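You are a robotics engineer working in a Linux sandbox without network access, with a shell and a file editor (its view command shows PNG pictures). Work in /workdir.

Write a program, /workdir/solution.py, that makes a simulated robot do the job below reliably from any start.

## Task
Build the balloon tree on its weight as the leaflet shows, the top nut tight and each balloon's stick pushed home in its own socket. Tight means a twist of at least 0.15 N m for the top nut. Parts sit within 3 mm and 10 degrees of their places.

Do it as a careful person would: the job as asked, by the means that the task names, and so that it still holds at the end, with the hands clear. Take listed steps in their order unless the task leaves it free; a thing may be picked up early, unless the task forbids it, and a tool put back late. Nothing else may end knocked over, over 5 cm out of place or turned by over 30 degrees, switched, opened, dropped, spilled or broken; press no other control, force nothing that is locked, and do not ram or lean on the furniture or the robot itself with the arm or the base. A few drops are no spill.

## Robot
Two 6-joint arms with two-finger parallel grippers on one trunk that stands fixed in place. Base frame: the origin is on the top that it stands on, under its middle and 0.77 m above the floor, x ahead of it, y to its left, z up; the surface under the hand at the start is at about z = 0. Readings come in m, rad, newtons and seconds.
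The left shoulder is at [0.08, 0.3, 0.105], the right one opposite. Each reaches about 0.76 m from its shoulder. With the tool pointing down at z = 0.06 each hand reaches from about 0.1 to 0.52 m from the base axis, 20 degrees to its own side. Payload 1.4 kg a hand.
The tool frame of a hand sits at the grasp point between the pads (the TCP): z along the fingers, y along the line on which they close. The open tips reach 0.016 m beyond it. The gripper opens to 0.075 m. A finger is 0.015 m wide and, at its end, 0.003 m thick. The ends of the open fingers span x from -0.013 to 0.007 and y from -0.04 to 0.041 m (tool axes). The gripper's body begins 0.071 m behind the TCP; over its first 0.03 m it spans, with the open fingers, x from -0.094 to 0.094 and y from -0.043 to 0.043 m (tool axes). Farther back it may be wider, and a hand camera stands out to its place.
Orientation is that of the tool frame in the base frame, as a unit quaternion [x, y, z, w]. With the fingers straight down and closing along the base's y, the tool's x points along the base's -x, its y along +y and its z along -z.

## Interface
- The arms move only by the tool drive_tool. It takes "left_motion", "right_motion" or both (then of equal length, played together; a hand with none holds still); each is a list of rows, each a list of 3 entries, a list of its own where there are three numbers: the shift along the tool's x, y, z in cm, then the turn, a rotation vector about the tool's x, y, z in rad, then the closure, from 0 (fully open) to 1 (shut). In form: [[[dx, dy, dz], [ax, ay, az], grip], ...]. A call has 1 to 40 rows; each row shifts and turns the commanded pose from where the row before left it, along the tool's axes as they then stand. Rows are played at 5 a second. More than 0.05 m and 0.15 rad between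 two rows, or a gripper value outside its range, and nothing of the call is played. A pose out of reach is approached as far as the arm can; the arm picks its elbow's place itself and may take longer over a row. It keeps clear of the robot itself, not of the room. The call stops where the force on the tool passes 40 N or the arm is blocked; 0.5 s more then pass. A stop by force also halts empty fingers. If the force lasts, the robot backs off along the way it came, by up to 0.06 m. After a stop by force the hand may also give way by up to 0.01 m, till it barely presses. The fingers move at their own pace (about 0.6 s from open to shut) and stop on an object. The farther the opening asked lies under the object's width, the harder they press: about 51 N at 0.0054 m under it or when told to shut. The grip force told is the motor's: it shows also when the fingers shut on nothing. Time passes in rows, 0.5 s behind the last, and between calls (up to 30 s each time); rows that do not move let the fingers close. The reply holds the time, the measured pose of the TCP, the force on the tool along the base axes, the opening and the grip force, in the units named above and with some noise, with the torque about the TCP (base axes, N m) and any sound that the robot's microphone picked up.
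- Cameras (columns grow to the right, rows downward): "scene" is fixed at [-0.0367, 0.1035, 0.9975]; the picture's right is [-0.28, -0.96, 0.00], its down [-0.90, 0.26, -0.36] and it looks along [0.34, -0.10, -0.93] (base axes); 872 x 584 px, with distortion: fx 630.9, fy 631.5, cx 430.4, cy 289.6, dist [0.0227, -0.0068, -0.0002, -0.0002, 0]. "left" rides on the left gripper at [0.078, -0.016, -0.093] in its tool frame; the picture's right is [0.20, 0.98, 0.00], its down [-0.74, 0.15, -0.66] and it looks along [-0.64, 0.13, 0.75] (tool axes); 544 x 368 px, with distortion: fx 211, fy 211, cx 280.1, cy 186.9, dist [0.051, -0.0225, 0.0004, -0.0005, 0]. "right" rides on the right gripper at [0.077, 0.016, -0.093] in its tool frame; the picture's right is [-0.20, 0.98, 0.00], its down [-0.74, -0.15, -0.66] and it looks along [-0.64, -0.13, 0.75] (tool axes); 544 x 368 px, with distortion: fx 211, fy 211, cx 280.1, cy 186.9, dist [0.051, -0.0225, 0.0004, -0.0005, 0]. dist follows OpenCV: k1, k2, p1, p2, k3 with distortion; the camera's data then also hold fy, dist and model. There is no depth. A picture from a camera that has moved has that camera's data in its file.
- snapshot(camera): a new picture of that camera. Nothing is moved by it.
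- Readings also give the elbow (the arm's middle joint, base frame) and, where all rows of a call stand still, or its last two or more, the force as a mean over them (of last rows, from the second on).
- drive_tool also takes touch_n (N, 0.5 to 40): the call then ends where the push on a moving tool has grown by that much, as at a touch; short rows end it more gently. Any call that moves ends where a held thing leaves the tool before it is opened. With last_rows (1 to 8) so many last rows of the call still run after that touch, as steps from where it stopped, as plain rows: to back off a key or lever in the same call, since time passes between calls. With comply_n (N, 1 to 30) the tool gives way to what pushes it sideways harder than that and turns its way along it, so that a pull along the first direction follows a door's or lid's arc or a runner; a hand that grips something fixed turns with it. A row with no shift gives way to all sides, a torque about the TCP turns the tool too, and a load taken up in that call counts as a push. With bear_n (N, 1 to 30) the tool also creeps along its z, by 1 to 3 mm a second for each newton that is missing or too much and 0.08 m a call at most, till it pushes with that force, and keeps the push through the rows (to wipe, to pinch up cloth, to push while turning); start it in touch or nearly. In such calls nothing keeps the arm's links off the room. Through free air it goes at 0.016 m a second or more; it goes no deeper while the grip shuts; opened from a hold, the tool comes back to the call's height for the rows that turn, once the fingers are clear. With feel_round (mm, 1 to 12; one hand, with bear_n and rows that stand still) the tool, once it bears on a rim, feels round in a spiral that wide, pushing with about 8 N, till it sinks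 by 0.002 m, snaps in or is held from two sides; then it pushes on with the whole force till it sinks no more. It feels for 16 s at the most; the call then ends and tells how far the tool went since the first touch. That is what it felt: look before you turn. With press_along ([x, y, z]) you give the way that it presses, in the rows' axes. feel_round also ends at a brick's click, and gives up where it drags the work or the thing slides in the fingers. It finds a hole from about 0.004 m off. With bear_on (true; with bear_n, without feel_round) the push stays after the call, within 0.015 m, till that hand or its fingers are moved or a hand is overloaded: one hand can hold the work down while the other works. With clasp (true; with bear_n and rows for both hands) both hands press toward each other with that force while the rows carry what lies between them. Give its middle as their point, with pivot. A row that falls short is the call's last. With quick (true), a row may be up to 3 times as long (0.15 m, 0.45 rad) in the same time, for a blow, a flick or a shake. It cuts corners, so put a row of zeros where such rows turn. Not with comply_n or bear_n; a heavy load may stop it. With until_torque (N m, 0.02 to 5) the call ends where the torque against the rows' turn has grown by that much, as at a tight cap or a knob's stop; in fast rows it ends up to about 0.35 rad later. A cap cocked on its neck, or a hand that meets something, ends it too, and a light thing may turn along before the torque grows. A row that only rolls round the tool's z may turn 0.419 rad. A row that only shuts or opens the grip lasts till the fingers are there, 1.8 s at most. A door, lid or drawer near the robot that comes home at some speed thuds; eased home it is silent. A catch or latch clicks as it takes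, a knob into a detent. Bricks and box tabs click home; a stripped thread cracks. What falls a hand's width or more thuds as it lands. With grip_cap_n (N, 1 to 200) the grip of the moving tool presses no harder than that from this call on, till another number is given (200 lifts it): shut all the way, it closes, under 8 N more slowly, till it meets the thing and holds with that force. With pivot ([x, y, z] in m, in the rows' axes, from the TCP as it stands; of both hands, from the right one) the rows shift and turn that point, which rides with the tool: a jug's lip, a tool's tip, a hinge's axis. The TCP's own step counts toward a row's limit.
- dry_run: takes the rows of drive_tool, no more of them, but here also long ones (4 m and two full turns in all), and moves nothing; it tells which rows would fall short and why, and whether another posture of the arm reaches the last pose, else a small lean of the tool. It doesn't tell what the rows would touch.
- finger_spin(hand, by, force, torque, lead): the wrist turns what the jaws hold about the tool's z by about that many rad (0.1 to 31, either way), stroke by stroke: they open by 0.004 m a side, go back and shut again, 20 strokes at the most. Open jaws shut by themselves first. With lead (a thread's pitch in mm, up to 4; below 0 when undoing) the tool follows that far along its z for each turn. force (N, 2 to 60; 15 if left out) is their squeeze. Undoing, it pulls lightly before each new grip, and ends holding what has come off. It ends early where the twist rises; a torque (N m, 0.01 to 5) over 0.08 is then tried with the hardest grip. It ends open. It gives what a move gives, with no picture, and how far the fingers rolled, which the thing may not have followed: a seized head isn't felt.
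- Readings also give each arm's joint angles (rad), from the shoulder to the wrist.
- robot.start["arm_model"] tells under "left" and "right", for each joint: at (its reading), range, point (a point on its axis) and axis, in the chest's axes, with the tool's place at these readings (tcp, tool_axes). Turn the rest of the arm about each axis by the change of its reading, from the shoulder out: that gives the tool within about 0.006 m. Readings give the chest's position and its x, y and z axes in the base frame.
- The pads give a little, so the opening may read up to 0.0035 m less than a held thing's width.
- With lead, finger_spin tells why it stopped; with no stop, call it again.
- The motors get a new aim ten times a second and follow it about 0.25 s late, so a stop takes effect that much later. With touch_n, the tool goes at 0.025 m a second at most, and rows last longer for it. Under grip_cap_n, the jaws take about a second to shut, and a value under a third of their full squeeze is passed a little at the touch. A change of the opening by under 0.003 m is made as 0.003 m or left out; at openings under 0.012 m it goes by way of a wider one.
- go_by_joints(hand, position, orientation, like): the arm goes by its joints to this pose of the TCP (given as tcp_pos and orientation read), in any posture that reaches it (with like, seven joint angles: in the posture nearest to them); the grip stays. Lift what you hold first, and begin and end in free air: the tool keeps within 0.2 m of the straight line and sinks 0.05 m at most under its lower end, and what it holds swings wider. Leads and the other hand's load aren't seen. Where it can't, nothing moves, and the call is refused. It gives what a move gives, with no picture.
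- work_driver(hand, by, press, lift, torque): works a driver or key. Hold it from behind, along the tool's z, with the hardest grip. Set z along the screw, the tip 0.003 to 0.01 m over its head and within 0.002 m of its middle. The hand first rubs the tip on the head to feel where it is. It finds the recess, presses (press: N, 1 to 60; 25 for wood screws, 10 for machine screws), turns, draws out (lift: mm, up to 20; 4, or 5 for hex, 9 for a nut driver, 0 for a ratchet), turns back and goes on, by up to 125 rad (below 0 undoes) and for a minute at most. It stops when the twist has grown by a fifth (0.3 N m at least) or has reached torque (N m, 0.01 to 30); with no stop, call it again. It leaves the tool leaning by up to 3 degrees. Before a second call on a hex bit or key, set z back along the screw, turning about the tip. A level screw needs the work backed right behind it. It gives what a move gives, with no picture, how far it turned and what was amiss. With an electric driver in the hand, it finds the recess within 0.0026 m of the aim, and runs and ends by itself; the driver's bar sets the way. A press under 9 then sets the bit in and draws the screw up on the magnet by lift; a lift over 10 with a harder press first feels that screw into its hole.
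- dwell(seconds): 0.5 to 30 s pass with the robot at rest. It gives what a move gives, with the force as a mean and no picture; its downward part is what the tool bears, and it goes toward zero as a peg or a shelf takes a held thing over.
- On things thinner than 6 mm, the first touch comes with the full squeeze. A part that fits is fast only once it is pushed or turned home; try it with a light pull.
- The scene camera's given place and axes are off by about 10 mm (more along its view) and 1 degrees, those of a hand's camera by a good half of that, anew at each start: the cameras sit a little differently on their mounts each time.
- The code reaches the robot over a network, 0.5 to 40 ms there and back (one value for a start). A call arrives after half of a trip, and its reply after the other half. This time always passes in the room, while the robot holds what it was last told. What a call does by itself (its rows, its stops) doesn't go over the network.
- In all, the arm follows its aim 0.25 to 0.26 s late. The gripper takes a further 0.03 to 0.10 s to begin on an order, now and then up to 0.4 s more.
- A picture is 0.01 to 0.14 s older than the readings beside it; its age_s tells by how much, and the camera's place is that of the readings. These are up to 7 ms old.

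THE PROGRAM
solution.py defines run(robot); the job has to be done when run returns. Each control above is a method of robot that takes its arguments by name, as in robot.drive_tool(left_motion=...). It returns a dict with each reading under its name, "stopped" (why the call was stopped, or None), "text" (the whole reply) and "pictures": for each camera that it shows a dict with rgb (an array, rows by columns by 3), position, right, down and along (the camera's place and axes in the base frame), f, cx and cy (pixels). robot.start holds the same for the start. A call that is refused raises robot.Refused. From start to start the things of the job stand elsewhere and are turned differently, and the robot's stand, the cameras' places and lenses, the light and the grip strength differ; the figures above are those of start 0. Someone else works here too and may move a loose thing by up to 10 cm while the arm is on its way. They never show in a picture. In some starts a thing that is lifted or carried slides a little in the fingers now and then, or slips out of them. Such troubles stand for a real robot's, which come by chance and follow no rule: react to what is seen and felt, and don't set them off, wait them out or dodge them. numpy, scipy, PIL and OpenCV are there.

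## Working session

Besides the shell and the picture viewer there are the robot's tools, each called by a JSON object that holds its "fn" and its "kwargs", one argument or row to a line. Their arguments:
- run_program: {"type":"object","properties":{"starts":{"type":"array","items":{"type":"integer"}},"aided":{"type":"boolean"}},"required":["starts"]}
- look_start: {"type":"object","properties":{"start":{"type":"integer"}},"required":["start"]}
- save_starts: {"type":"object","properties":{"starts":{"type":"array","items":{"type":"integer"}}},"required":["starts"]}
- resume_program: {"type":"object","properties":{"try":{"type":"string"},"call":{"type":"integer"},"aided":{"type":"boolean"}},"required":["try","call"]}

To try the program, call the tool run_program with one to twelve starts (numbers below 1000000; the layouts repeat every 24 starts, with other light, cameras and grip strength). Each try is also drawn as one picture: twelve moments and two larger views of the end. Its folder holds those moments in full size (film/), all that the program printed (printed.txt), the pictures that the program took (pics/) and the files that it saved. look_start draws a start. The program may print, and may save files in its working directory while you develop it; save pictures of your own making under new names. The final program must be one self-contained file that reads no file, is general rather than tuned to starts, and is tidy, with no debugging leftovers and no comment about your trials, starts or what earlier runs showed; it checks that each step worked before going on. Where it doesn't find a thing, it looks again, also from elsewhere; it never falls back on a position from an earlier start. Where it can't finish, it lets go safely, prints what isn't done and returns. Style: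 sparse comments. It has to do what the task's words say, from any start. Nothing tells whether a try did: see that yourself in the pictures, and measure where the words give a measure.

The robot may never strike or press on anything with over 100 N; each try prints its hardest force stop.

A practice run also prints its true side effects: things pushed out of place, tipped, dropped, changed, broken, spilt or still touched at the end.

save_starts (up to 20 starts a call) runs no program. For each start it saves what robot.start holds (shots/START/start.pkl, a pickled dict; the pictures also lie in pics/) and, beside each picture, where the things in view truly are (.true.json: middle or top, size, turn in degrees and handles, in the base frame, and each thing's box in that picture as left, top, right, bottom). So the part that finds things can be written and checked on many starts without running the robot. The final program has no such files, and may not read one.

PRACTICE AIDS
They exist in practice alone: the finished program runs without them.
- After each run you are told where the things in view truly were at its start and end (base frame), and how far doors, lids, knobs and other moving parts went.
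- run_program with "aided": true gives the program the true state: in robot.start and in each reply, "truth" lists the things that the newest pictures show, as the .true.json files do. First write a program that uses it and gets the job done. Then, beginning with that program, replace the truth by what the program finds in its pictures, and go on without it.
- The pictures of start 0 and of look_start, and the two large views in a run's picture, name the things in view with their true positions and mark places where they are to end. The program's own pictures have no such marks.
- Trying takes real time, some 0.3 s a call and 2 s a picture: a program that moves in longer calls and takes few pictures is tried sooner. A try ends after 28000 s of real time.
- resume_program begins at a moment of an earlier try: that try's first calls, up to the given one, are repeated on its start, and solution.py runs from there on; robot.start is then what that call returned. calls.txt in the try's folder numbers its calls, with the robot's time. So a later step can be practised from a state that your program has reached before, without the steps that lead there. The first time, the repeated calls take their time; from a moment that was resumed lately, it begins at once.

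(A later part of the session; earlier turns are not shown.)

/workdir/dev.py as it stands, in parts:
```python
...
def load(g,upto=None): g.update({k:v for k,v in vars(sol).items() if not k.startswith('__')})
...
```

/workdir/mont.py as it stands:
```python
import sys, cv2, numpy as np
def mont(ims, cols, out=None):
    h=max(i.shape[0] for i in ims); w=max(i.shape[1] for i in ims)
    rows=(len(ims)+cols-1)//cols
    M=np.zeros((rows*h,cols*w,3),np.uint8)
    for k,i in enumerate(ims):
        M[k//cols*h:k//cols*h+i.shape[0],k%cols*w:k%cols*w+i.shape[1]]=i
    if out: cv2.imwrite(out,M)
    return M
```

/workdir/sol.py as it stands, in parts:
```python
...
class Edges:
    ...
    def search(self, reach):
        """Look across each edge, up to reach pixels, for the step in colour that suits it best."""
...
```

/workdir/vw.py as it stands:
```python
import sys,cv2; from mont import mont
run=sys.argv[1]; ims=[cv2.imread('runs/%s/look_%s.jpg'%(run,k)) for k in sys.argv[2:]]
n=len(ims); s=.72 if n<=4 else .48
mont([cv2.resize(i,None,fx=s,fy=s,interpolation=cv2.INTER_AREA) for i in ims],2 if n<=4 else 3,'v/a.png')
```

View /workdir/runs/035_start21/film.png

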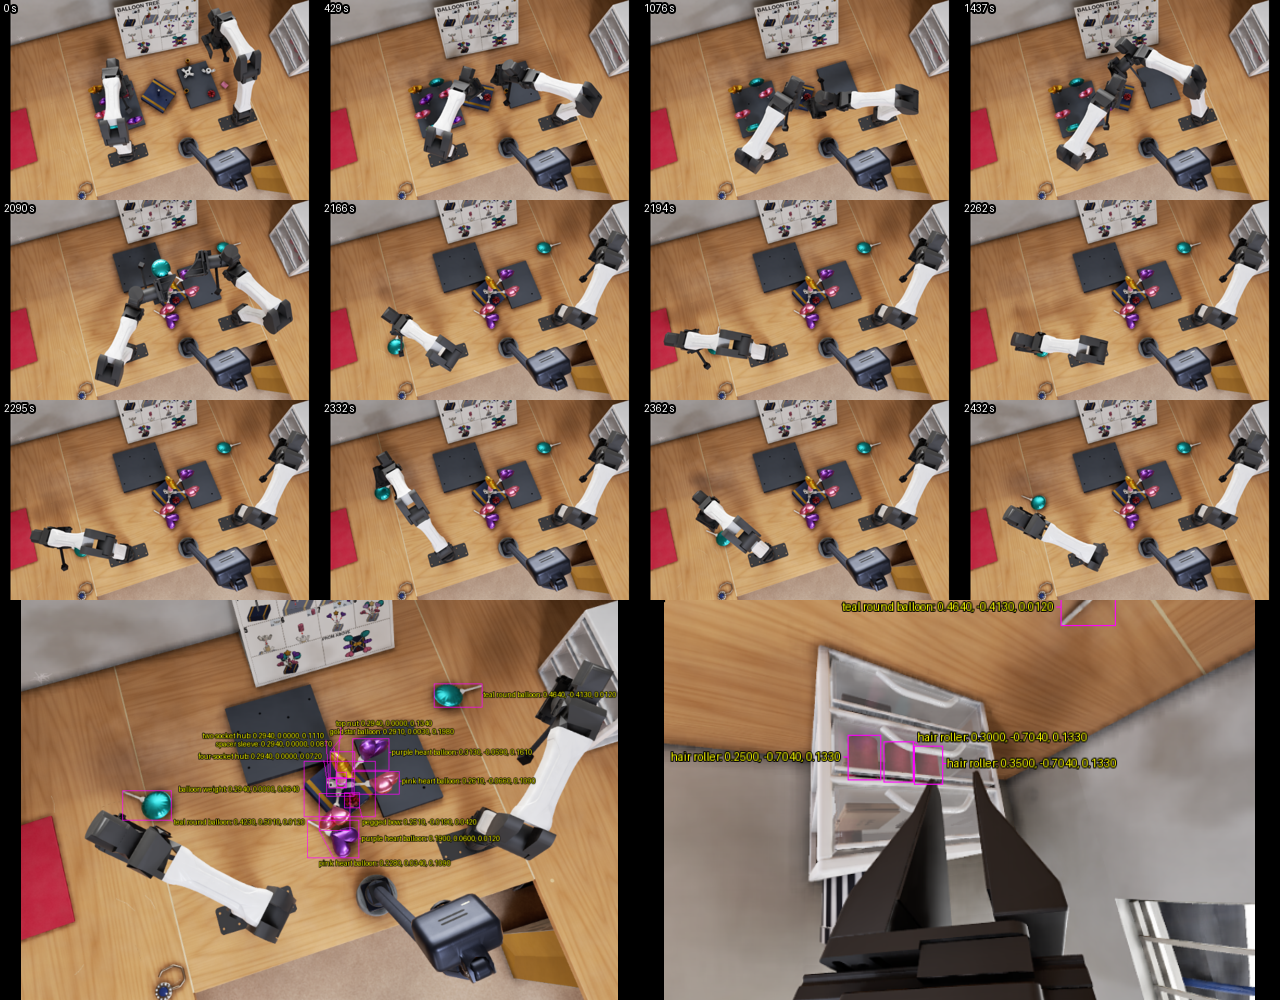

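```bash
cd /workdir; grep -v "look #" runs/035_start21/log.txt | sed -n '151,330p' | awk '/turn_nut/{printf "%s ", $(NF-2); next}{print}' | sed 's/\[0 0 0\] //; s/(left right) //' | cut -c1-200 | head -130
```

```text
screw_nut  #445 t594
  brace right [ 59 -45  45] 12 #446 t601
-0.07 0.12 -0.07 0.10 -0.09 0.09 -0.08 0.11 -0.09 0.14 -0.06 0.09 -0.08 0.12 -0.07 0.14 -0.06 0.07 0.04 0.10 0.10 -0.07 0.04 0.09 0.08 0.11 -0.06 0.10 0.08 0.11 0.09 -0.08 0.29   tighten left 0.1 -> T
0.05 == ck #555 t845 cpu 30 wall 1465
choose (<star> <right purple heart> <left purple heart>) (purple purple star) -> (<left purple heart> purple left body/a0/z106 [339 320   5] None) #556 t845 
take left purple body/a0/z106 [339 320   5] #556 t845
  grip left purple body/a0/z106 (left) -> gap30.6 F[-1  0  0] #565 t856 
load purple moved [ 0.3 -0.3 -0.4 -1.9  0.  -0.7] gap30.6 F[-7  1 -4]
== ck #568 t858 cpu 31 wall 1486
choose (<star> <right purple heart> <left purple heart>) (purple) -> (<left purple heart> purple left held/a2/z0 None None) #568 t858 
put left <left purple heart> #568 t858
  load purple moved [-0.1 -0.   0.3  0.8 -1.7 -0.3] gap30.6 F[ 4 -2  4]
  line_up left <left purple heart> -> rel[ 0.4  0.  19.5 -0.7 -4.7 -0.5] gap30.6 F[-3  0 -4] #591 t881 
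    sink left <left purple heart> 0.01 -> False rel[-0.3 -0.5 19.   0.1 -0.5  0.1] gap30.6 F[1 0 8] #598 t902 
  slide_home left <left purple heart> -> False rel[-0.3 -0.5 19.   0.1 -0.5  0.1] gap30.6 F[1 0 8] #598 t902 
  load purple moved [-0.   0.  -0.1  0.2 -0.3 -0.2] gap30.6 F[ 2  3 -6]
  line_up left <left purple heart> -> rel[ 4.3 -0.6 23.  -0.6 -4.9 -0.5] gap30.6 F[-1  0 -4] #620 t915 
    sink left <left purple heart> 0.01 -> False rel[ 0.9 -1.5 19.2 -0.  -0.8 -0.1] gap30.6 F[-1  0 10] #627 t936 
  slide_home left <left purple heart> -> False rel[ 0.9 -1.5 19.2 -0.  -0.8 -0.1] gap30.6 F[-1  0 10] #627 t936 
  load purple moved [-0.   0.   0.3  0.1  0.  -0.3] gap30.6 F[ 1  3 -6]
  line_up left <left purple heart> -> rel[ 0.1 -0.5 19.4 -0.8 -4.3  1.6] gap30.6 F[-4  2 -6] #643 t945 
    sink left <left purple heart> 0.01 -> False rel[ 1.1 -1.7 19.  -0.1 -0.7 -0.1] gap30.6 F[-1 -1 10] #650 t966 
  slide_home left <left purple heart> -> False rel[ 1.1 -1.7 19.  -0.1 -0.7 -0.1] gap30.6 F[-1 -1 10] #650 t966 
  load purple moved [-0.   0.  -0.2  0.3 -0.4 -0. ] gap30.6 F[ 0  3 -6]
  !! the left purple heart does not go in (in put) #653 t968
== ck (trouble) #654 t969
recover  #654 t969
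  find_weight  #656 t970
    -> False [300  56   0]  
== ck #660 t972 cpu 36 wall 1717
choose (<star> <right purple heart> <left purple heart>) (purple) -> (<left purple heart> purple left held/a4/z0 None None) #660 t972 
put left <left purple heart> #660 t972
  load purple moved [0.1 0.1 0.5 0.  0.3 0.1] gap30.6 F[ 4 -1  4]
  line_up left <left purple heart> -> rel[ 0.1 -0.1 22.6 -0.1  0.   1.8] gap30.6 F[-1 -1  2] #676 t992 
    sink left <left purple heart> 0.01 -> False rel[ 3.5  0.2 18.4  0.3 -0.3 -0.2] gap30.6 F[-4  0 12] #683 t1013 
  slide_home left <left purple heart> -> False rel[ 3.5  0.2 18.4  0.3 -0.3 -0.2] gap30.6 F[-4  0 12] #683 t1013 
  load purple moved [ 0.3 -0.1 -0.1 -0.3  0.3  0.2] gap30.6 F[ 0  3 -5]
  line_up left <left purple heart> -> rel[ 1.  -0.3 22.5 -0.6 -0.2  3.4] gap30.6 F[ 2 -3  1] #699 t1022 
    sink left <left purple heart> 0.01 -> False rel[ 5.3 -1.1 18.5  0.2 -0.5 -0.1] gap30.6 F[-2 -1 11] #706 t1043 
  slide_home left <left purple heart> -> False rel[ 5.3 -1.1 18.5  0.2 -0.5 -0.1] gap30.6 F[-2 -1 11] #706 t1043 
  load purple moved [-0.3 -0.1 -0.1  0.2 -0.4  0.1] gap30.6 F[-1  3 -6]
  line_up left <left purple heart> -> rel[-0.2  0.4 19.7  0.6  0.1 -2.5] gap30.6 F[-2  1  1] #722 t1052 
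    sink left <left purple heart> 0.01 -> False rel[ 1.9  0.1 18.3  0.3  0.1 -0.1] gap30.6 F[-4 -1 11] #729 t1072 
  slide_home left <left purple heart> -> False rel[ 1.9  0.1 18.3  0.3  0.1 -0.1] gap30.6 F[-4 -1 11] #729 t1072 
  load purple moved [ 0.  -0.1  0.5  0.1 -0.2  0.3] gap30.6 F[-1  4 -6]
  !! the left purple heart does not go in (in put) #732 t1074
== ck (trouble) #733 t1075
recover  #733 t1075
  find_weight  #735 t1076
    -> False [300  56   0]  
== ck #739 t1078 cpu 39 wall 1894
choose (<star> <right purple heart> <left purple heart>) (purple) -> (<left purple heart> purple left held/a4/z0 None None) #739 t1078 
put left <left purple heart> #739 t1078
  load purple moved [-0.6 -0.  -0.1  0.2  2.1  1.1] gap30.6 F[-1  4 -5]
  line_up left <left purple heart> -> rel[ 0.3  0.  22.5  0.2  0.3 -1.1] gap30.6 F[1 0 4] #752 t1095 
    sink left <left purple heart> 0.01 -> False rel[ 3.9 -0.5 18.4  0.1 -0.3 -0.3] gap30.6 F[-6  2 10] #759 t1116 
  slide_home left <left purple heart> -> False rel[ 3.9 -0.5 18.4  0.1 -0.3 -0.3] gap30.6 F[-6  2 10] #759 t1116 
  load purple moved [0.2 0.  0.3 0.  0.1 0.2] gap30.6 F[ 0  4 -7]
  line_up left <left purple heart> -> rel[ 0.4  0.3 23.   0.2  0.2 -0.3] gap30.6 F[ 1 -2  3] #775 t1126 
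    sink left <left purple heart> 0.01 -> False rel[ 4.8 -0.4 17.9  0.1 -0.4  0.1] gap30.6 F[-4  1  9] #782 t1147 
  slide_home left <left purple heart> -> False rel[ 4.8 -0.4 17.9  0.1 -0.4  0.1] gap30.6 F[-4  1  9] #782 t1147 
  load purple moved [ 0.  -0.1  0.1  0.3  0.2 -0. ] gap30.6 F[-1  5 -6]
  line_up left <left purple heart> -> rel[ 0.1  0.3 20.6  0.2  0.4  0.6] gap30.6 F[1 0 3] #796 t1155 
    sink left <left purple heart> 0.01 -> False rel[ 2.7  0.5 17.9  0.5  0.  -0.2] gap30.6 F[-5  2 11] #803 t1175 
  slide_home left <left purple heart> -> False rel[ 2.7  0.5 17.9  0.5  0.  -0.2] gap30.6 F[-5  2 11] #803 t1175 
  load purple moved [-0.   0.   0.1  0.3 -0.2  0.1] gap30.6 F[ 0  5 -6]
  !! the left purple heart does not go in (in put) #806 t1176
== ck (trouble) #807 t1178
recover  #807 t1178
  find_weight  #809 t1179
    -> False [301  55   0]  
== ck #813 t1181 cpu 43 wall 2076
choose (<star> <right purple heart> <left purple heart>) (purple) -> (<left purple heart> purple left held/a2/z0 None None) #813 t1181 
put left <left purple heart> #813 t1181
  load purple moved [-0.1  0.1 -0.5 -0.3 -3.2 -0.5] gap30.6 F[ 0  4 -5]
  line_up left <left purple heart> -> rel[ 0.7 -0.2 22.7 -0.4 -0.2  0.9] gap30.6 F[ 0 -1 -2] #827 t1199 
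    sink left <left purple heart> 0.01 -> True rel[ 5.5 -0.7  8.2 -0.2 -0.9 -0.2] gap30.6 F[-2  0  3] #828 t1201 
    load purple moved [-0.1  0.1 -0.3  0.1 -0.2 -0.2] gap30.6 F[-2  0  3]
  slide_home left <left purple heart> -> False rel[ 5.  -0.8  8.6 -0.1 -0.7  0. ] gap30.6 F[-2  0  3] #830 t1201 
  load purple moved [ 0.2 -0.   0.4 -0.2  0.2 -0.1] gap30.6 F[ 1  1 -5]
  line_up left <left purple heart> -> rel[-0.5  0.  19.5  0.3 -0.4 -1.2] gap30.6 F[-1 -1  3] #843 t1209 
    sink left <left purple heart> 0.01 -> False rel[ 1.1 -0.  18.7  0.3  0.1 -0.2] gap30.6 F[-1  3 10] #850 t1230 
  slide_home left <left purple heart> -> False rel[ 1.1 -0.  18.7  0.3  0.1 -0.2] gap30.6 F[-1  3 10] #850 t1230 
  load purple moved [ 0.1 -0.1  0.1  0.2 -0.4 -0. ] gap30.6 F[-1  4 -6]
  line_up left <left purple heart> -> rel[ 0.4 -0.  21.9 -0.1 -0.1  0.6] gap30.6 F[ 1 -1  4] #865 t1238 
    sink left <left purple heart> 0.01 -> False rel[ 2.9 -0.6 18.2 -0.  -0.3 -0.1] gap30.6 F[-4  1 11] #872 t1259 
  slide_home left <left purple heart> -> False rel[ 2.9 -0.6 18.2 -0.  -0.3 -0.1] gap30.6 F[-4  1 11] #872 t1259 
  load purple moved [-0.1 -0.  -0.   0.3 -0.4  0.1] gap30.6 F[ 0  1 -5]
  !! the left purple heart does not go in (in put) #875 t1260
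== ck (trouble) #876 t1261
recover  #876 t1261
  find_weight  #878 t1263
    -> False [301  55   0]  
== ck #882 t1264 cpu 47 wall 2234
choose (<star> <right purple heart> <left purple heart>) (purple) -> (<left purple heart> purple left held/a6/z0 None None) #882 t1264 
put left <left purple heart> #882 t1264
  load purple moved [ 0.3  0.1 -0.5 -0.3 -0.3  0.1] gap30.6 F[ 0  4 -5]
  line_up left <left purple heart> -> rel[ 0.  -0.3 23.   0.1  0.1 -0.2] gap30.6 F[ 0 -2  3] #898 t1284 
    sink left <left purple heart> 0.01 -> True rel[ 4.1 -2.6 10.3 -0.2 -0.7 -0.2] gap30.6 F[ 2 -2  4] #905 t1305 
    load purple moved [-0.  -0.   0.   0.1 -0.3 -0.1] gap30.6 F[ 2 -2  4]
  slide_home left <left purple heart> -> False rel[ 3.8 -2.5 10.3 -0.1 -0.5 -0.2] gap30.6 F[ 2 -2  4] #907 t1305 
  load purple moved [ 0.1 -0.  -0.1  0.1 -0.  -0. ] gap30.6 F[ 2  0 -5]
  line_up left <left purple heart> -> rel[-0.4  0.  22.1  0.   0.5  1.5] gap30.6 F[ 3 -3  4] #916 t1309 
    sink left <left purple heart> 0.01 -> False rel[ 2.8 -0.7 19.   0.2 -0.  -0.2] gap30.6 F[-5  2  9] #923 t1330 
  slide_home left <left purple heart> -> False rel[ 2.8 -0.7 19.   0.2 -0.  -0.2] gap30.6 F[-5  2  9] #923 t1330 
  load purple moved [ 0.1 -0.  -0.1  0.1 -0.5  0.1] gap30.6 F[-1  6 -6]
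  line_up left <left purple heart> -> rel[ 0.4 -0.1 21.8 -0.2  0.2  1.6] gap30.6 F[0 1 2] #937 t1338 
    sink left <left purple heart> 0.01 -> False rel[ 4.  -0.1 19.5  0.3 -0.2 -0.2] gap30.6 F[-3  0 13] #944 t1359 
  slide_home left <left purple heart> -> False rel[ 4.  -0.1 19.5  0.3 -0.2 -0.2] gap30.6 F[-3  0 13] #944 t1359 
  load purple moved [-0.  -0.1  0.2  0.1 -0.6  0.1] gap30.6 F[-2  4 -6]
  !! the left purple heart does not go in (in put) #947 t1360
== ck (trouble) #948 t1362
recover  #948 t1362
  find_weight  #950 t1363
    -> False [301  55   0]  
== ck #954 t1365 cpu 51 wall 2393
choose (<star> <right purple heart> <left purple heart>) (purple) -> (<left purple heart> purple left held/a7/z0 None None) #954 t1365 
put left <left purple heart> #954 t1365
  load purple moved [-0.4  0.1  0.6 -0.2  0.4 -0.3] gap30.6 F[-3  3 -6]
  line_up left <left purple heart> -> rel[-0.2 -0.6 22.3 -0.4 -0.1  0.7] gap30.6 F[-1 -1  1] #965 t1377 
    sink left <left purple heart> 0.01 -> False rel[ 4.  -1.3 18.8  0.1 -0.2 -0.1] gap30.6 F[-1  0 13] #972 t1398 
  slide_home left <left purple heart> -> False rel[ 4.  -1.3 18.8  0.1 -0.2 -0.1] gap30.6 F[-1  0 13] #972 t1398 
  load purple moved [ 0.3 -0.1 -0.2 -0.1 -0.2  0. ] gap30.6 F[-1  5 -5]
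  line_up left <left purple heart> -> rel[ 0.7  0.2 21.2  0.1  0.   0. ] gap30.6 F[ 0 -2  3] #983 t1403 
    sink left <left purple heart> 0.01 -> True rel[ 5.9 -1.8  9.2 -0.2 -0.7 -0.3] gap30.6 F[-1  0  2] #984 t1406 
    load purple moved [-0.3  0.  -0.1  0.2 -0.5 -0.1] gap30.6 F[-1  0  2]
  slide_home left <left purple heart> -> False rel[ 4.6 -1.3  9.2  0.  -0.2 -0.2] gap30.6 F[-1  0  2] #986 t1406 
  load purple moved [ 0.  -0.   0.3 -0.3  0.6 -0.1] gap30.6 F[ 0  2 -6]
  line_up left <left purple heart> -> rel[ 0.5  0.1 20.  -0.3 -0.3  0.4] gap30.6 F[-2  1  0] #997 t1412 
    sink left <left purple heart> 0.01 -> False rel[ 2.8 -1.1 18.6  0.3 -0.2 -0.4] gap30.6 F[-4  0 12] #1004 t1433 
```

```bash
cd /workdir; grep -v "look #\|load \|slide_home\|find_weight\|recover\|-> False \[" runs/035_start21/log.txt | awk '/ck #1015|ck #102[0-9]/{p=1} p' | sed 's/\[0 0 0\] //; s/(left right) //; s/<left purple heart>/LP/g; s/<right purple heart>/RP/g; s/^choose (.*) (.*) -> /choose /' | grep -v "^== ck (tr" | awk '/ck #12[0-9][0-9]/{q=1} q' | cut -c1-170 | head -120; grep "look #" runs/035_start21/log.txt | sed -n '60,75p' | cut -c1-150
```

```text
look #357 r: hub2 166/0.72
  look #360 r: hub2 167/0.65 weight 33/0.36
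  look #364 l+r: hub2 273/0.58 weight 33/0.35
    look #366 l+r: hub2 274/0.57 weight 33/0.38
    look #369 l+r: hub2 269/0.52 weight 33/0.35
  look #375 l+r: hub2 189/0.47 weight 48/0.39
  look #381 l+r: hub2 151/0.49 weight 293/0.64
    look #385 l+r: hub2 182/0.49 weight 280/0.64
    look #387 l+r: hub2 176/0.47 weight 287/0.63
    look #394 l+r: hub2 193/0.53 weight 266/0.63
  look #399 l+r: hub2 288/0.59 weight 279/0.63
  look #405 r+r: weight 106/0.34
  look #406 r+r: nut 182/0.41 weight 106/0.35
    look #411 r: nut 62/0.42 weight 24/0.15
    look #413 r: nut 86/0.38 weight 7/0.12
look #418 r: nut 80/0.42 weight 15/0.21
```

```bash
cd /workdir; cat > lg.py <<'E'
import sys,re
run=sys.argv[1]; a=int(sys.argv[2]) if len(sys.argv)>2 else 0; b=int(sys.argv[3]) if len(sys.argv)>3 else 99999; level=int(sys.argv[4]) if len(sys.argv)>4 else 1
n=0; out=[]
for l in open('/workdir/runs/%s/log.txt'%run):
    m=re.search(r'#(\d+)',l); n=int(m.group(1)) if m else n
    if not a<=n<=b: continue
    k=l.split()[0] if l.split() else ''
    if level<3 and k=='look' and '!' not in l: continue
    if level<2 and k in('load','slide_home','find_weight','recover','turn_nut','grip','==','choose','line_up','sink','gather','examine') and not('False' in l and k in('sink',)) and not (k=='choose' and ('-> None' in l or 'spin' in l)): continue
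    if level<2 and k=='->' and 'False' in l: continue
    l=l.rstrip().replace('[0 0 0] ','').replace('(left right) ','').replace('  ',' ')
    l=re.sub(r'choose \(.*?\) \(.*?\) -> ','choose ',l); l=re.sub(r' t\d+ ?$','',l); l=re.sub(r'(sink|line_up|slide_home) \w+ <.*?>',r'\1',l); l=re.sub(r' +',' ',l)
    print(l[:int(sys.argv[5]) if len(sys.argv)>5 else 170])
E
python lg.py 035_start21 1100 1700 1 | grep -v "^ sink" | head -70; python lg.py 035_start21 568 600 3
```

```text
 -> off [ -0.2 0. 2.3 0.6 -0.1 -178. ] TRUE weight [307, 58, 64] y-32.0 t0 | purple [198, 214, 73] y-89.0 t2 | purple [190, 60, 12] y-47.0 t83 cpu4
take left purple body/a11/z106 [196 210 5] #1139
hand_over left stick/a84/z41 [ 366 -242 50] #1150
put right <right purple heart> #1171
 !! the right purple heart does not go in (in put) #1236
put right <right purple heart> #1243
 -> off [ -0.3 0.3 1.7 3. 0.2 179.9] TRUE weight [307, 58, 64] y-32.0 t0 | purple [358, 23, 162] y-36.0 t35 | purple [190, 60, 12] y-47.0
take left star body/a11/z91 [411 354 3] #1273
hand_over left stick/a156/z41 [433 100 275] #1285
hand_over right body/a36/z91 [368 -87 323] #1304
put left <star> #1323
 -> off [-0.3 -0.1 -1.5 0.1 0.2 -0.7] TRUE weight [307, 58, 64] y-32.0 t0 | star [307, 58, 198] y149.0
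take left teal body/a-24/z103 [412 245 5] #1349
hand_over left stick/a168/z41 [358 -84 305] #1360
hand_over right body/a72/z103 [457 198 219] #1379
put left <right teal balloon> #1399
 -> off [ -0.3 -0.2 1.1 -3.7 -3.1 -178.2] TRUE weight [307, 58, 64] y-32.0 t0 | teal [196, 320, 76] y-89.0 t3 | teal [382, 73, 112] y-48.0
take left pink body/a24/z106 [339 210 5] #1433
hand_over left stick/a-72/z41 [ 303 -342 42] #1445
put right <left pink heart> #1466
 -> off [ 0.1 0.2 1.3 2.9 4.1 -177.2] TRUE weight [307, 58, 64] y-32.0 t0 | pink [272, 355, 73] y-85.0 t2 | pink [235, 44, 110] y-47.0 t54 cpu3
take left pink stick/a-47/z32 [267 354 5] #1501
hand_over left body/a-47/z106 [425 278 319] #1513
put right <right pink heart> #1533
 -> off [ 0.4 0.3 1.2 2.1 1.6 -0. ] TRUE weight [307, 58, 64] y-32.0 t0 | pink [322, -14, 110] y166.0 t54 | pink [235, 43, 109] y-55.0 t54 cpu4
take left teal stick/a-47/z41 [196 319 6] #1565
hand_over left stick/a144/z32 [249 -35 325] #1576
 #1579 drive_tool: None | heard: thud, thud
 look #1580 l: teal 43/0.33 board 44/0.13!
 look #1580 l: teal 43/0.33 board 44/0.13!
 look #1584 l+r: teal 96/0.52 weight 75/0.02! purple 115/0.03 purple 100/0.02 teal 49/0.02 pink 56/0.11 pink 104/0.05 star 115/0.10 hub4 109/0.04 hub2 133/0.05 nut 73/0.0
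 !! the weight is not where it was (in hand_over) #1584
 look #1590 s+l+r: weight 161/0.03! purple 114/0.03 purple 121/0.02 teal 65/0.02 pink 144/0.08 star 115/0.11 hub4 111/0.04 hub2 132/0.05 nut 70/0.02 block 149/0.03!
 look #1590 s+l+r: weight 146/0.13! purple 144/0.11 purple 109/0.07 teal 68/0.02 pink 92/0.04 pink 107/0.08 star 261/0.09 hub4 56/0.11 hub2 75/0.14 nut 75/0.03 block 140/
 look #1595 s+l+r: weight 178/0.12! purple 55/0.04 purple 46/0.09 teal 66/0.03 pink 71/0.02 pink 66/0.07 hub4 57/0.07 hub2 50/0.09 block 128/0.02!
 look #1595 s+l+r: weight 164/0.36 purple 56/0.07 teal 51/0.03 star 54/0.14 block 128/0.02!
 -> True [288 -3 0] cpu3
choose None spin #1596
 look #1601 s+l+r: weight 163/0.35 purple 56/0.08 teal 51/0.03 block 128/0.02!
 set_down left #1601
look #1607 s: weight 162/0.35 purple 56/0.08 teal 51/0.04 star 54/0.14 block 151/0.02!
stand_weight #1607
 best_stand -> [320 60 0] yaw -30 from [288 -3 0] yaw -70, [0.66 0.61 0.91 0.68 0.91 0.89 0.91 0.6 0.89 0.88 0.89 0.91 0.91] #1607 t2118 cpu7
look #1609 s: weight 162/0.36 purple 56/0.08 teal 51/0.04 star 54/0.14 block 151/0.02!
look #1617 s: weight 163/0.36 purple 56/0.08 teal 51/0.03 star 54/0.14 block 111/0.02!
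take left teal stick/a-84/z41 [488 612 13] #1617
choose None spin #1629
 look #1634 s+l+r: weight 163/0.36 purple 56/0.08 teal 51/0.03 block 105/0.02!
 set_down left #1634
look #1640 s: weight 163/0.36 purple 56/0.08 teal 51/0.03 star 54/0.15 block 119/0.01!
 look #1645 l+l: block 65/0.03!
 look #1646 l+l: teal 158/0.68 block 65/0.03!
look #1648 s: weight 162/0.36 purple 56/0.08 teal 51/0.03 block 124/0.02!
choose None spin #1648
 look #1654 s+l+r: weight 162/0.36 purple 56/0.08 teal 51/0.04 star 54/0.15 block 124/0.02!
look #1656 s: weight 162/0.36 purple 56/0.08 teal 51/0.04 star 54/0.15 block 124/0.02!
 look #1660 l+l: block 26/0.01!
 look #1661 l+l: teal 173/0.74 block 26/0.01!
look #1663 s: weight 162/0.36 purple 56/0.08 teal 51/0.04 star 54/0.15 block 130/0.02!
choose (<left teal balloon> teal left stick/a-84/z41 [276 501 5] (stick/a131/z32 [450 38 268])) spin #1663
take left teal stick/a-84/z41 [276 501 5] #1663
 look #1666 l: teal 94/0.71 block 57/0.02!
 look #1668 l: teal 98/0.67 block 49/0.01!
look #1673 l: teal 65/0.50 block 62/0.01!
choose None spin #1674
 look #1679 s+l+r: weight 162/0.36 purple 56/0.08 teal 51/0.04 star 54/0.14 block 178/0.02!
 set_down left #1679
look #1685 s: weight 162/0.36 purple 56/0.07 teal 51/0.03 block 118/0.02!
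look #1693 s: weight 162/0.37 purple 56/0.08 teal 51/0.04 star 54/0.15 block 114/0.02!
choose (<left teal balloon> teal left stick/a-59/z41 [475 576 4] (stick/a96/z32 [ 412 -107 299])) spin #1693
== ck #568 t858 cpu 31 wall 1486
choose (<left purple heart> purple left held/a2/z0 None None) #568
put left <left purple heart> #568
 look #572 l+r: purple 177/0.61 weight 245/0.67
 load purple moved [-0.1 -0. 0.3 0.8 -1.7 -0.3] gap30.6 F[ 4 -2 4]
 look #579 l+r: purple 176/0.59 weight 260/0.68
 look #585 l+r: purple 178/0.58 weight 260/0.67
 look #591 l+r: purple 178/0.59 weight 262/0.68
 line_up -> rel[ 0.4 0. 19.5 -0.7 -4.7 -0.5] gap30.6 F[-3 0 -4] #591
 sink 0.01 -> False rel[-0.3 -0.5 19. 0.1 -0.5 0.1] gap30.6 F[1 0 8] #598
 slide_home -> False rel[-0.3 -0.5 19. 0.1 -0.5 0.1] gap30.6 F[1 0 8] #598
```

```bash
cd /workdir; python lg.py 035_start21 1563 1584 3; ls runs/035_start21/look_15[678]*; sed -n '1566,1584p' runs/035_start21/calls.txt | tr '\n' ';'; python vw.py 035_start21 1570l 1575l 1580l 1584r
```

```text
 look #1563 l+r: pink 89/0.55 weight 314/0.58 purple 114/0.08
 -> off [ 0.4 0.3 1.2 2.1 1.6 -0. ] TRUE weight [307, 58, 64] y-32.0 t0 | pink [322, -14, 110] y166.0 t54 | pink [235, 43, 109] y-55.0 t54 cpu4
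== ck #1564 t2049 cpu 102 wall 3516
choose (<left teal balloon> teal left stick/a-47/z41 [196 319 6] (stick/a108/z32 [458 -59 285])) #1565
take left teal stick/a-47/z41 [196 319 6] #1565
 look #1568 l: teal 47/0.21
 look #1570 l: teal 51/0.40
 grip left teal stick/a-47/z41 (left) -> gap4.7 F[1 5 0] #1573
look #1575 l: teal 43/0.48
load teal moved [ 1. -0. -1.1 0.8 0.8 -1.7] gap4.7 F[ 0 0 -8]
== ck #1576 t2063 cpu 104 wall 3540
choose (<left teal balloon> teal left held/a-45/z0 None (stick/a144/z32 [249 -35 325])) #1576
hand_over left stick/a144/z32 [249 -35 325] #1576
 #1579 drive_tool: None | heard: thud, thud
 look #1580 l: teal 43/0.33 board 44/0.13!
 look #1580 l: teal 43/0.33 board 44/0.13!
 load teal moved [-0.2 0. -0. 0.2 0.1 0.2] gap4.7 F[ 3 -5 3]
 look #1584 l+r: teal 96/0.52 weight 75/0.02! purple 115/0.03 purple 100/0.02 teal 49/0.02 pink 56/0.11 pink 104/0.05 star 115/0.10 hub4 109/0.04 hub2 133/0.05 nut 73/0.0
 load teal moved [-1. 0.3 -1.4 0.7 -1.1 -1.1] gap4.7 F[ 3 -4 3]
 !! the weight is not where it was (in hand_over) #1584
runs/035_start21/look_1562l.jpg
runs/035_start21/look_1563r.jpg
runs/035_start21/look_1568l.jpg
runs/035_start21/look_1570l.jpg
runs/035_start21/look_1575l.jpg
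runs/035_start21/look_1580l.jpg
runs/035_start21/look_1583l.jpg
runs/035_start21/look_1584r.jpg
runs/035_start21/look_1588s.jpg
runs/035_start21/look_1589l.jpg
runs/035_start21/look_158r.jpg
1566 2051.2 s drive_tool;1567 2055.9 s drive_tool;1568 2055.9 s snapshot;1569 2057.2 s drive_tool;1570 2057.2 s snapshot;1571 2058.6 s drive_tool;1572 2059.3 s drive_tool;1573 2060.3 s drive_tool;1574 2061.8 s drive_tool;1575 2061.9 s snapshot;1576 2063.0 s dwell;1577 2069.3 s drive_tool;1578 2078.0 s drive_tool;1579 2080.4 s drive_tool;1580 2080.4 s snapshot;1581 2081.8 s drive_tool;1582 2086.4 s drive_tool;1583 2086.4 s snapshot;1584 2086.5 s snapshot;
```

View /workdir/v/a.png

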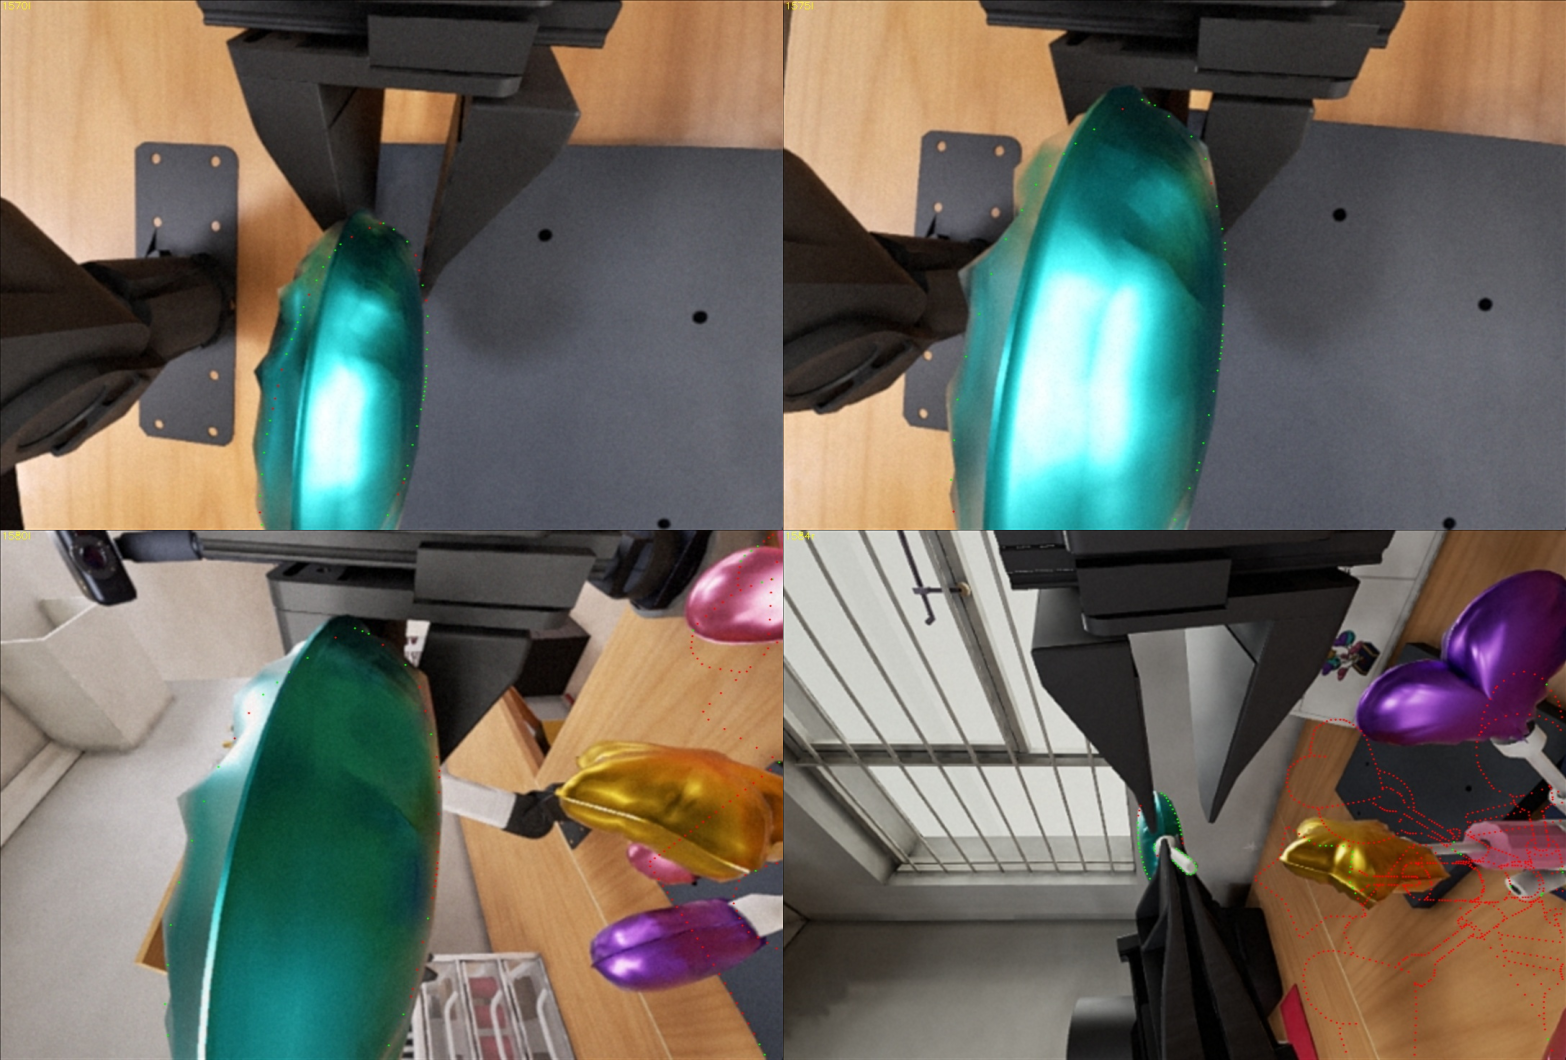

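```bash
cd /workdir; python lg.py 035_start21 1085 1138 3 | tail -22; python - <<'E'
import cv2,glob
from mont import mont
ims=[]
for k in ('826l','827r','829l','830r'):
    ims.append(cv2.imread('runs/035_start21/look_%s.jpg'%k))
mont([cv2.resize(i,None,fx=.72,fy=.72,interpolation=cv2.INTER_AREA) for i in ims],2,'v/a.png')
E
```

```text
 look #1110 l+r: purple 135/0.33 weight 265/0.62
 look #1110 l+r: purple 148/0.33 weight 265/0.62
 load purple moved [-0.2 -0. -0.3 0.6 0.1 0.2] gap30.6 F[1 1 3]
 slide_home -> False rel[ 3.9 0.3 9. 0.4 -0.6 0. ] gap30.6 F[1 1 3] #1110
 look #1113 l+r: purple 122/0.31 weight 268/0.62
 look #1113 l+r: purple 122/0.32 weight 266/0.62
 load purple moved [ 0.1 -0.1 -0. 0.5 0.4 -0.2] gap30.6 F[ 2 2 -3]
 look #1118 l+r: purple 139/0.32 weight 267/0.62
 look #1124 l+r: purple 138/0.33 weight 270/0.62
 line_up -> rel[ 0.9 -0.1 22.2 0.2 -0.3 -0.8] gap30.6 F#1124
 sink 0.01 -> True rel[ 3.8 -0.4 8. -0.1 -0.6 -0.1] gap30.6 F[ 0 -1 3] #1125
 look #1127 l+r: purple 136/0.33 weight 266/0.62
 look #1127 l+r: purple 139/0.30 weight 264/0.63
 load purple moved [-0.2 -0. 0.2 0.2 -0.4 0.4] gap30.6 F[ 0 -1 3]
 sink 0 -> True rel[ 2.5 -0.7 -1.5 -0.1 -0.3 0.1] gap30.6 F[-1 -1 3] #1128
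 look #1132 l+r: purple 144/0.34 weight 258/0.61
 look #1132 l+r: purple 143/0.34 weight 258/0.61
 load purple moved [ 0.4 0. -0.2 -0. -0.3 -0.3] gap30.6 F[ 0 1 -1]
 slide_home -> True rel[ 0.7 -1.7 -5.5 -0.4 -0.2 -0.3] gap30.6 F[ 0 1 -1] #1132
 look #1137 l+r: purple 137/0.12 weight 256/0.62
 -> off [ -0.2 0. 2.3 0.6 -0.1 -178. ] TRUE weight [307, 58, 64] y-32.0 t0 | purple [198, 214, 73] y-89.0 t2 | purple [190, 60, 12] y-47.0 t83 cpu4
== ck #1138 t1577 cpu 63 wall 2771
```

View /workdir/v/a.png

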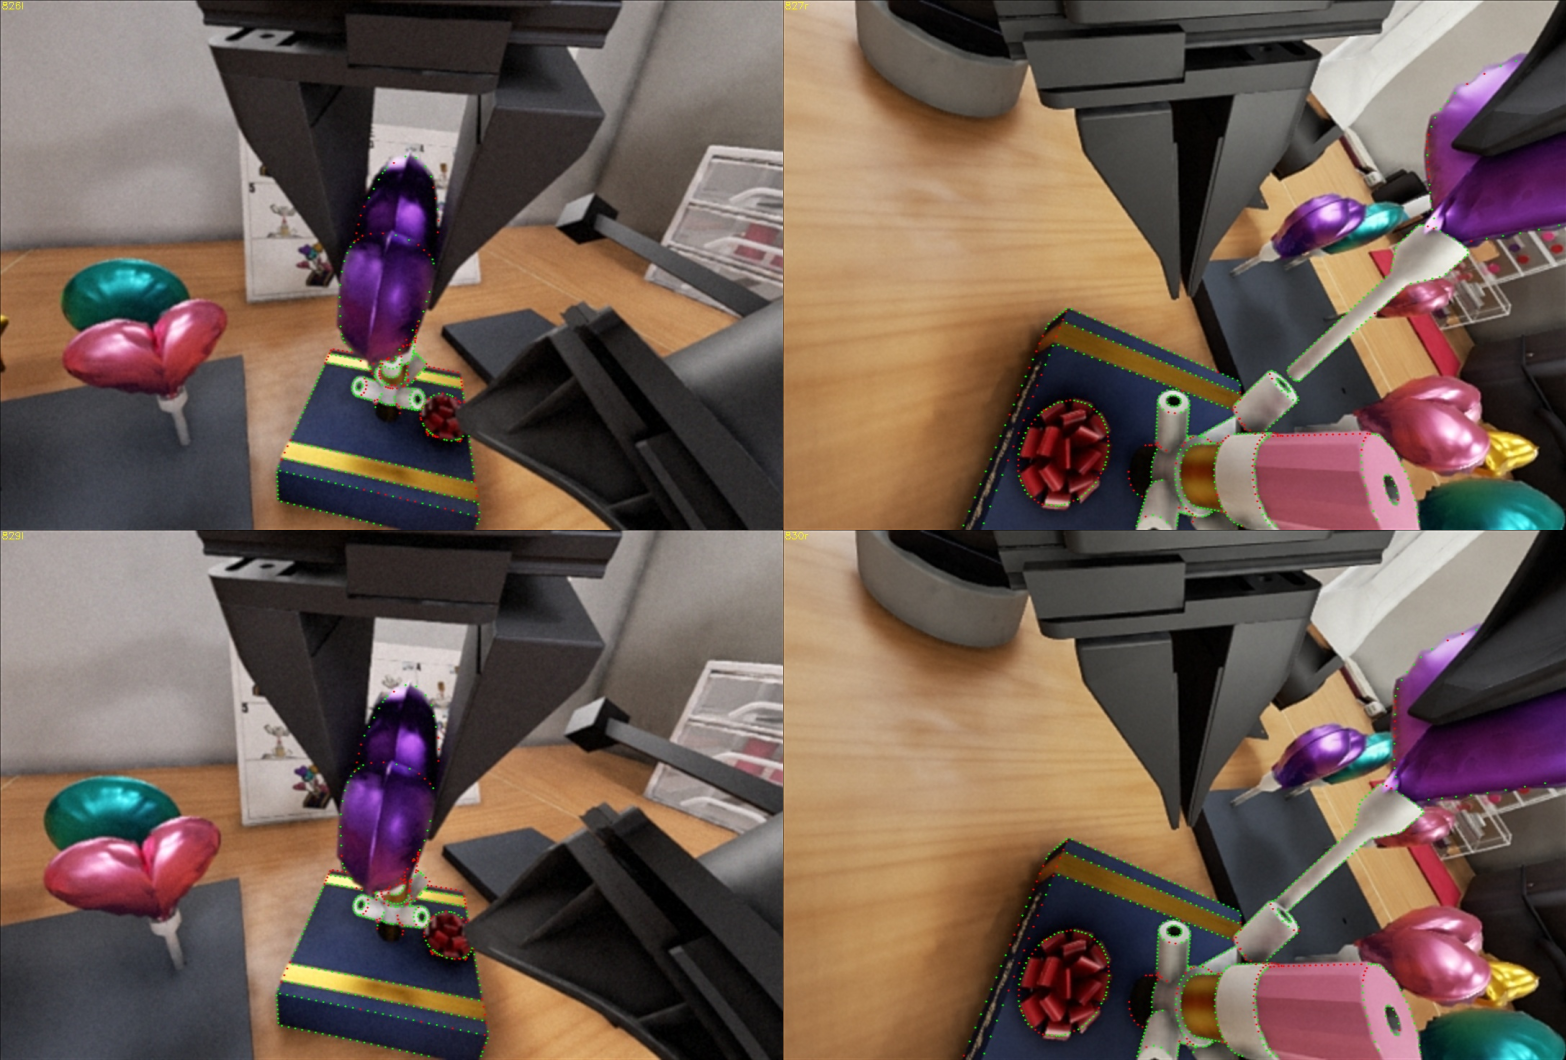

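```bash
cd /workdir; python lg.py 035_start21 0 1578 3 260 | grep "look" | grep '!' | head; echo; python lg.py 035_start21 1139 1565 3 260 | grep "look" | awk '{for(i=4;i<=NF;i++) if($i ~ /\//){split($i,a,"/"); if(a[2]+0<0.15 && a[1]>40) c[$(i-1)]++}} END{for(k in c) print k,c[k]}'; python lg.py 035_start21 1171 1565 2 150 | grep "line_up\|sink\|slide_home\|^put"; python - <<'E'
import json,numpy as np,glob
for n in (1570,1575):
    for f in glob.glob('/workdir/runs/035_start21/pics/%d_left.json'%n): print(n,json.load(open(f))['position'])
print(len(glob.glob('/workdir/runs/035_start21/pics/*.png')),sorted(glob.glob('/workdir/runs/035_start21/pics/*.png'))[-3:])
E
```

```text
purple 29
put right <right purple heart> #1171
 line_up -> rel[ 0.2 -0.1 22.1 -1.1 -0.6 0.2] gap4.7 F[1 1 3] #1185
 sink 0.01 -> True rel[ 0.3 -0. 9.2 -0.3 -0.3 0.3] gap4.7 F[ 0 -1 4] #1186
 sink 0 -> True rel[ 0. -0.9 1.6 -0.7 0.1 0.3] gap4.7 F[ 0 -2 4] #1189
 slide_home -> False rel[ 0.2 -0.8 2.3 -0.6 0.4 1.2] gap4.7 F[ 0 1 -1] #1193
 line_up -> rel[-0.1 -0.1 21.2 -1.2 -1.2 -0.2] gap4.7 F[2 4 2] #1205
 sink 0.01 -> True rel[ 0.4 -0.3 9.2 0. -0.3 0.2] gap4.7 F[1 1 3] #1206
 sink 0 -> True rel[ 0.6 -0.3 1.4 -0.3 -0. 0.3] gap4.7 F[2 0 4] #1209
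 slide_home -> False rel[ 0.3 -0.7 2.5 -0.7 0.5 0.4] gap4.7 F[1 0 1] #1213
 line_up -> rel[ 0.2 -0.1 21.4 1.3 0.3 1.2] gap4.7 F[-1 -3 -2] #1225
 sink 0.01 -> True rel[ 0.5 -0.6 9.9 -0.1 -0.2 0.3] gap4.7 F[2 0 4] #1226
 sink 0 -> True rel[ 0.4 -0.7 1.9 -0.3 0.2 0.3] gap4.7 F[0 0 5] #1229
 slide_home -> False rel[ 0.5 -0.8 2.2 -0.5 0.2 0.6] gap4.7 F#1233
put right <right purple heart> #1243
 line_up -> rel[ 0.1 -0.2 21.1 -0.4 -0.8 -0.1] gap4.7 F[0 2 1] #1258
 sink 0.01 -> True rel[ 0.8 -0.3 8.8 -0.2 -0.5 0.2] gap4.7 F[0 0 4] #1259
 sink 0 -> True rel[ 0.4 -0.5 1.3 -0.6 -0.2 0.1] gap4.7 F[ 1 -1 4] #1262
 slide_home -> True rel[ 0.5 -1. 1.9 -0.8 0.1 0.1] gap4.7 F[ 0 -1 1] #1266
put left <star> #1323
 line_up -> rel[ 0.2 -0.4 22.3 0.1 -0.1 -0.8] gap31.3 F[ 3 -4 6] #1334
 sink 0.01 -> True rel[ 0.1 -0.2 5.7 0.1 0.3 0.1] gap31.3 F[ 5 -4 6] #1335
 sink 0 -> True rel[-0.5 -0.4 -1.6 0.1 -0.1 -0. ] gap31.3 F[ 4 -4 5] #1338
 slide_home -> True rel[-0.4 -0.4 -2.1 0.2 -0. -0.3] gap31.3 F[1 1 1] #1342
put left <right teal balloon> #1399
 line_up -> rel[ 0.1 0.2 20.7 0.8 -0.3 0.9] gap30.6 F[-6 2 0] #1418
 sink 0.01 -> True rel[-0.6 0.1 6.9 0.4 -0.5 0.3] gap30.6 F[ 8 -2 2] #1419
 sink 0 -> True rel[-0.6 0.5 1. 0.2 0.4 0.2] gap30.6 F[8 0 4] #1422
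 slide_home -> True rel[-0.6 0.3 0.6 -0.5 0.4 0.1] gap30.6 F[1 0 1] #1426
put right <left pink heart> #1466
 line_up -> rel[-0.1 -0.2 21.6 0.5 0.7 0.9] gap4.7 F[ 2 -1 2] #1484
 sink 0.01 -> True rel[-0.3 -0.2 9.6 -0.1 -0. -0. ] gap4.3 F[-2 -1 2] #1487
 sink 0 -> True rel[ 0.2 0.4 1.3 0. -0.4 0.2] gap4.3 F[-7 -2 2] #1490
 slide_home -> True rel[-0.3 0.5 1.4 0.7 -0.6 0.4] gap4.3 F[-2 0 0] #1494
put right <right pink heart> #1533
 line_up -> rel[ 0.3 0. 21.5 0.1 -0. -0.2] gap30.6 F[2 0 3] #1550
 sink 0.01 -> True rel[ 2.2 -0.6 10.1 0.2 -0.6 -0.1] gap30.6 F[ 1 -1 3] #1551
 sink 0 -> True rel[ 1.9 -1. 1.2 0.2 -0.5 0. ] gap30.6 F[ 0 -2 4] #1554
 slide_home -> True rel[ 2.2 -0.5 1.6 0.3 -0.8 -0.3] gap30.6 F[ 1 -1 0] #1558
633 ['/workdir/runs/035_start21/pics/986_right.png', '/workdir/runs/035_start21/pics/995_left.png', '/workdir/runs/035_start21/pics/996_right.png']
```

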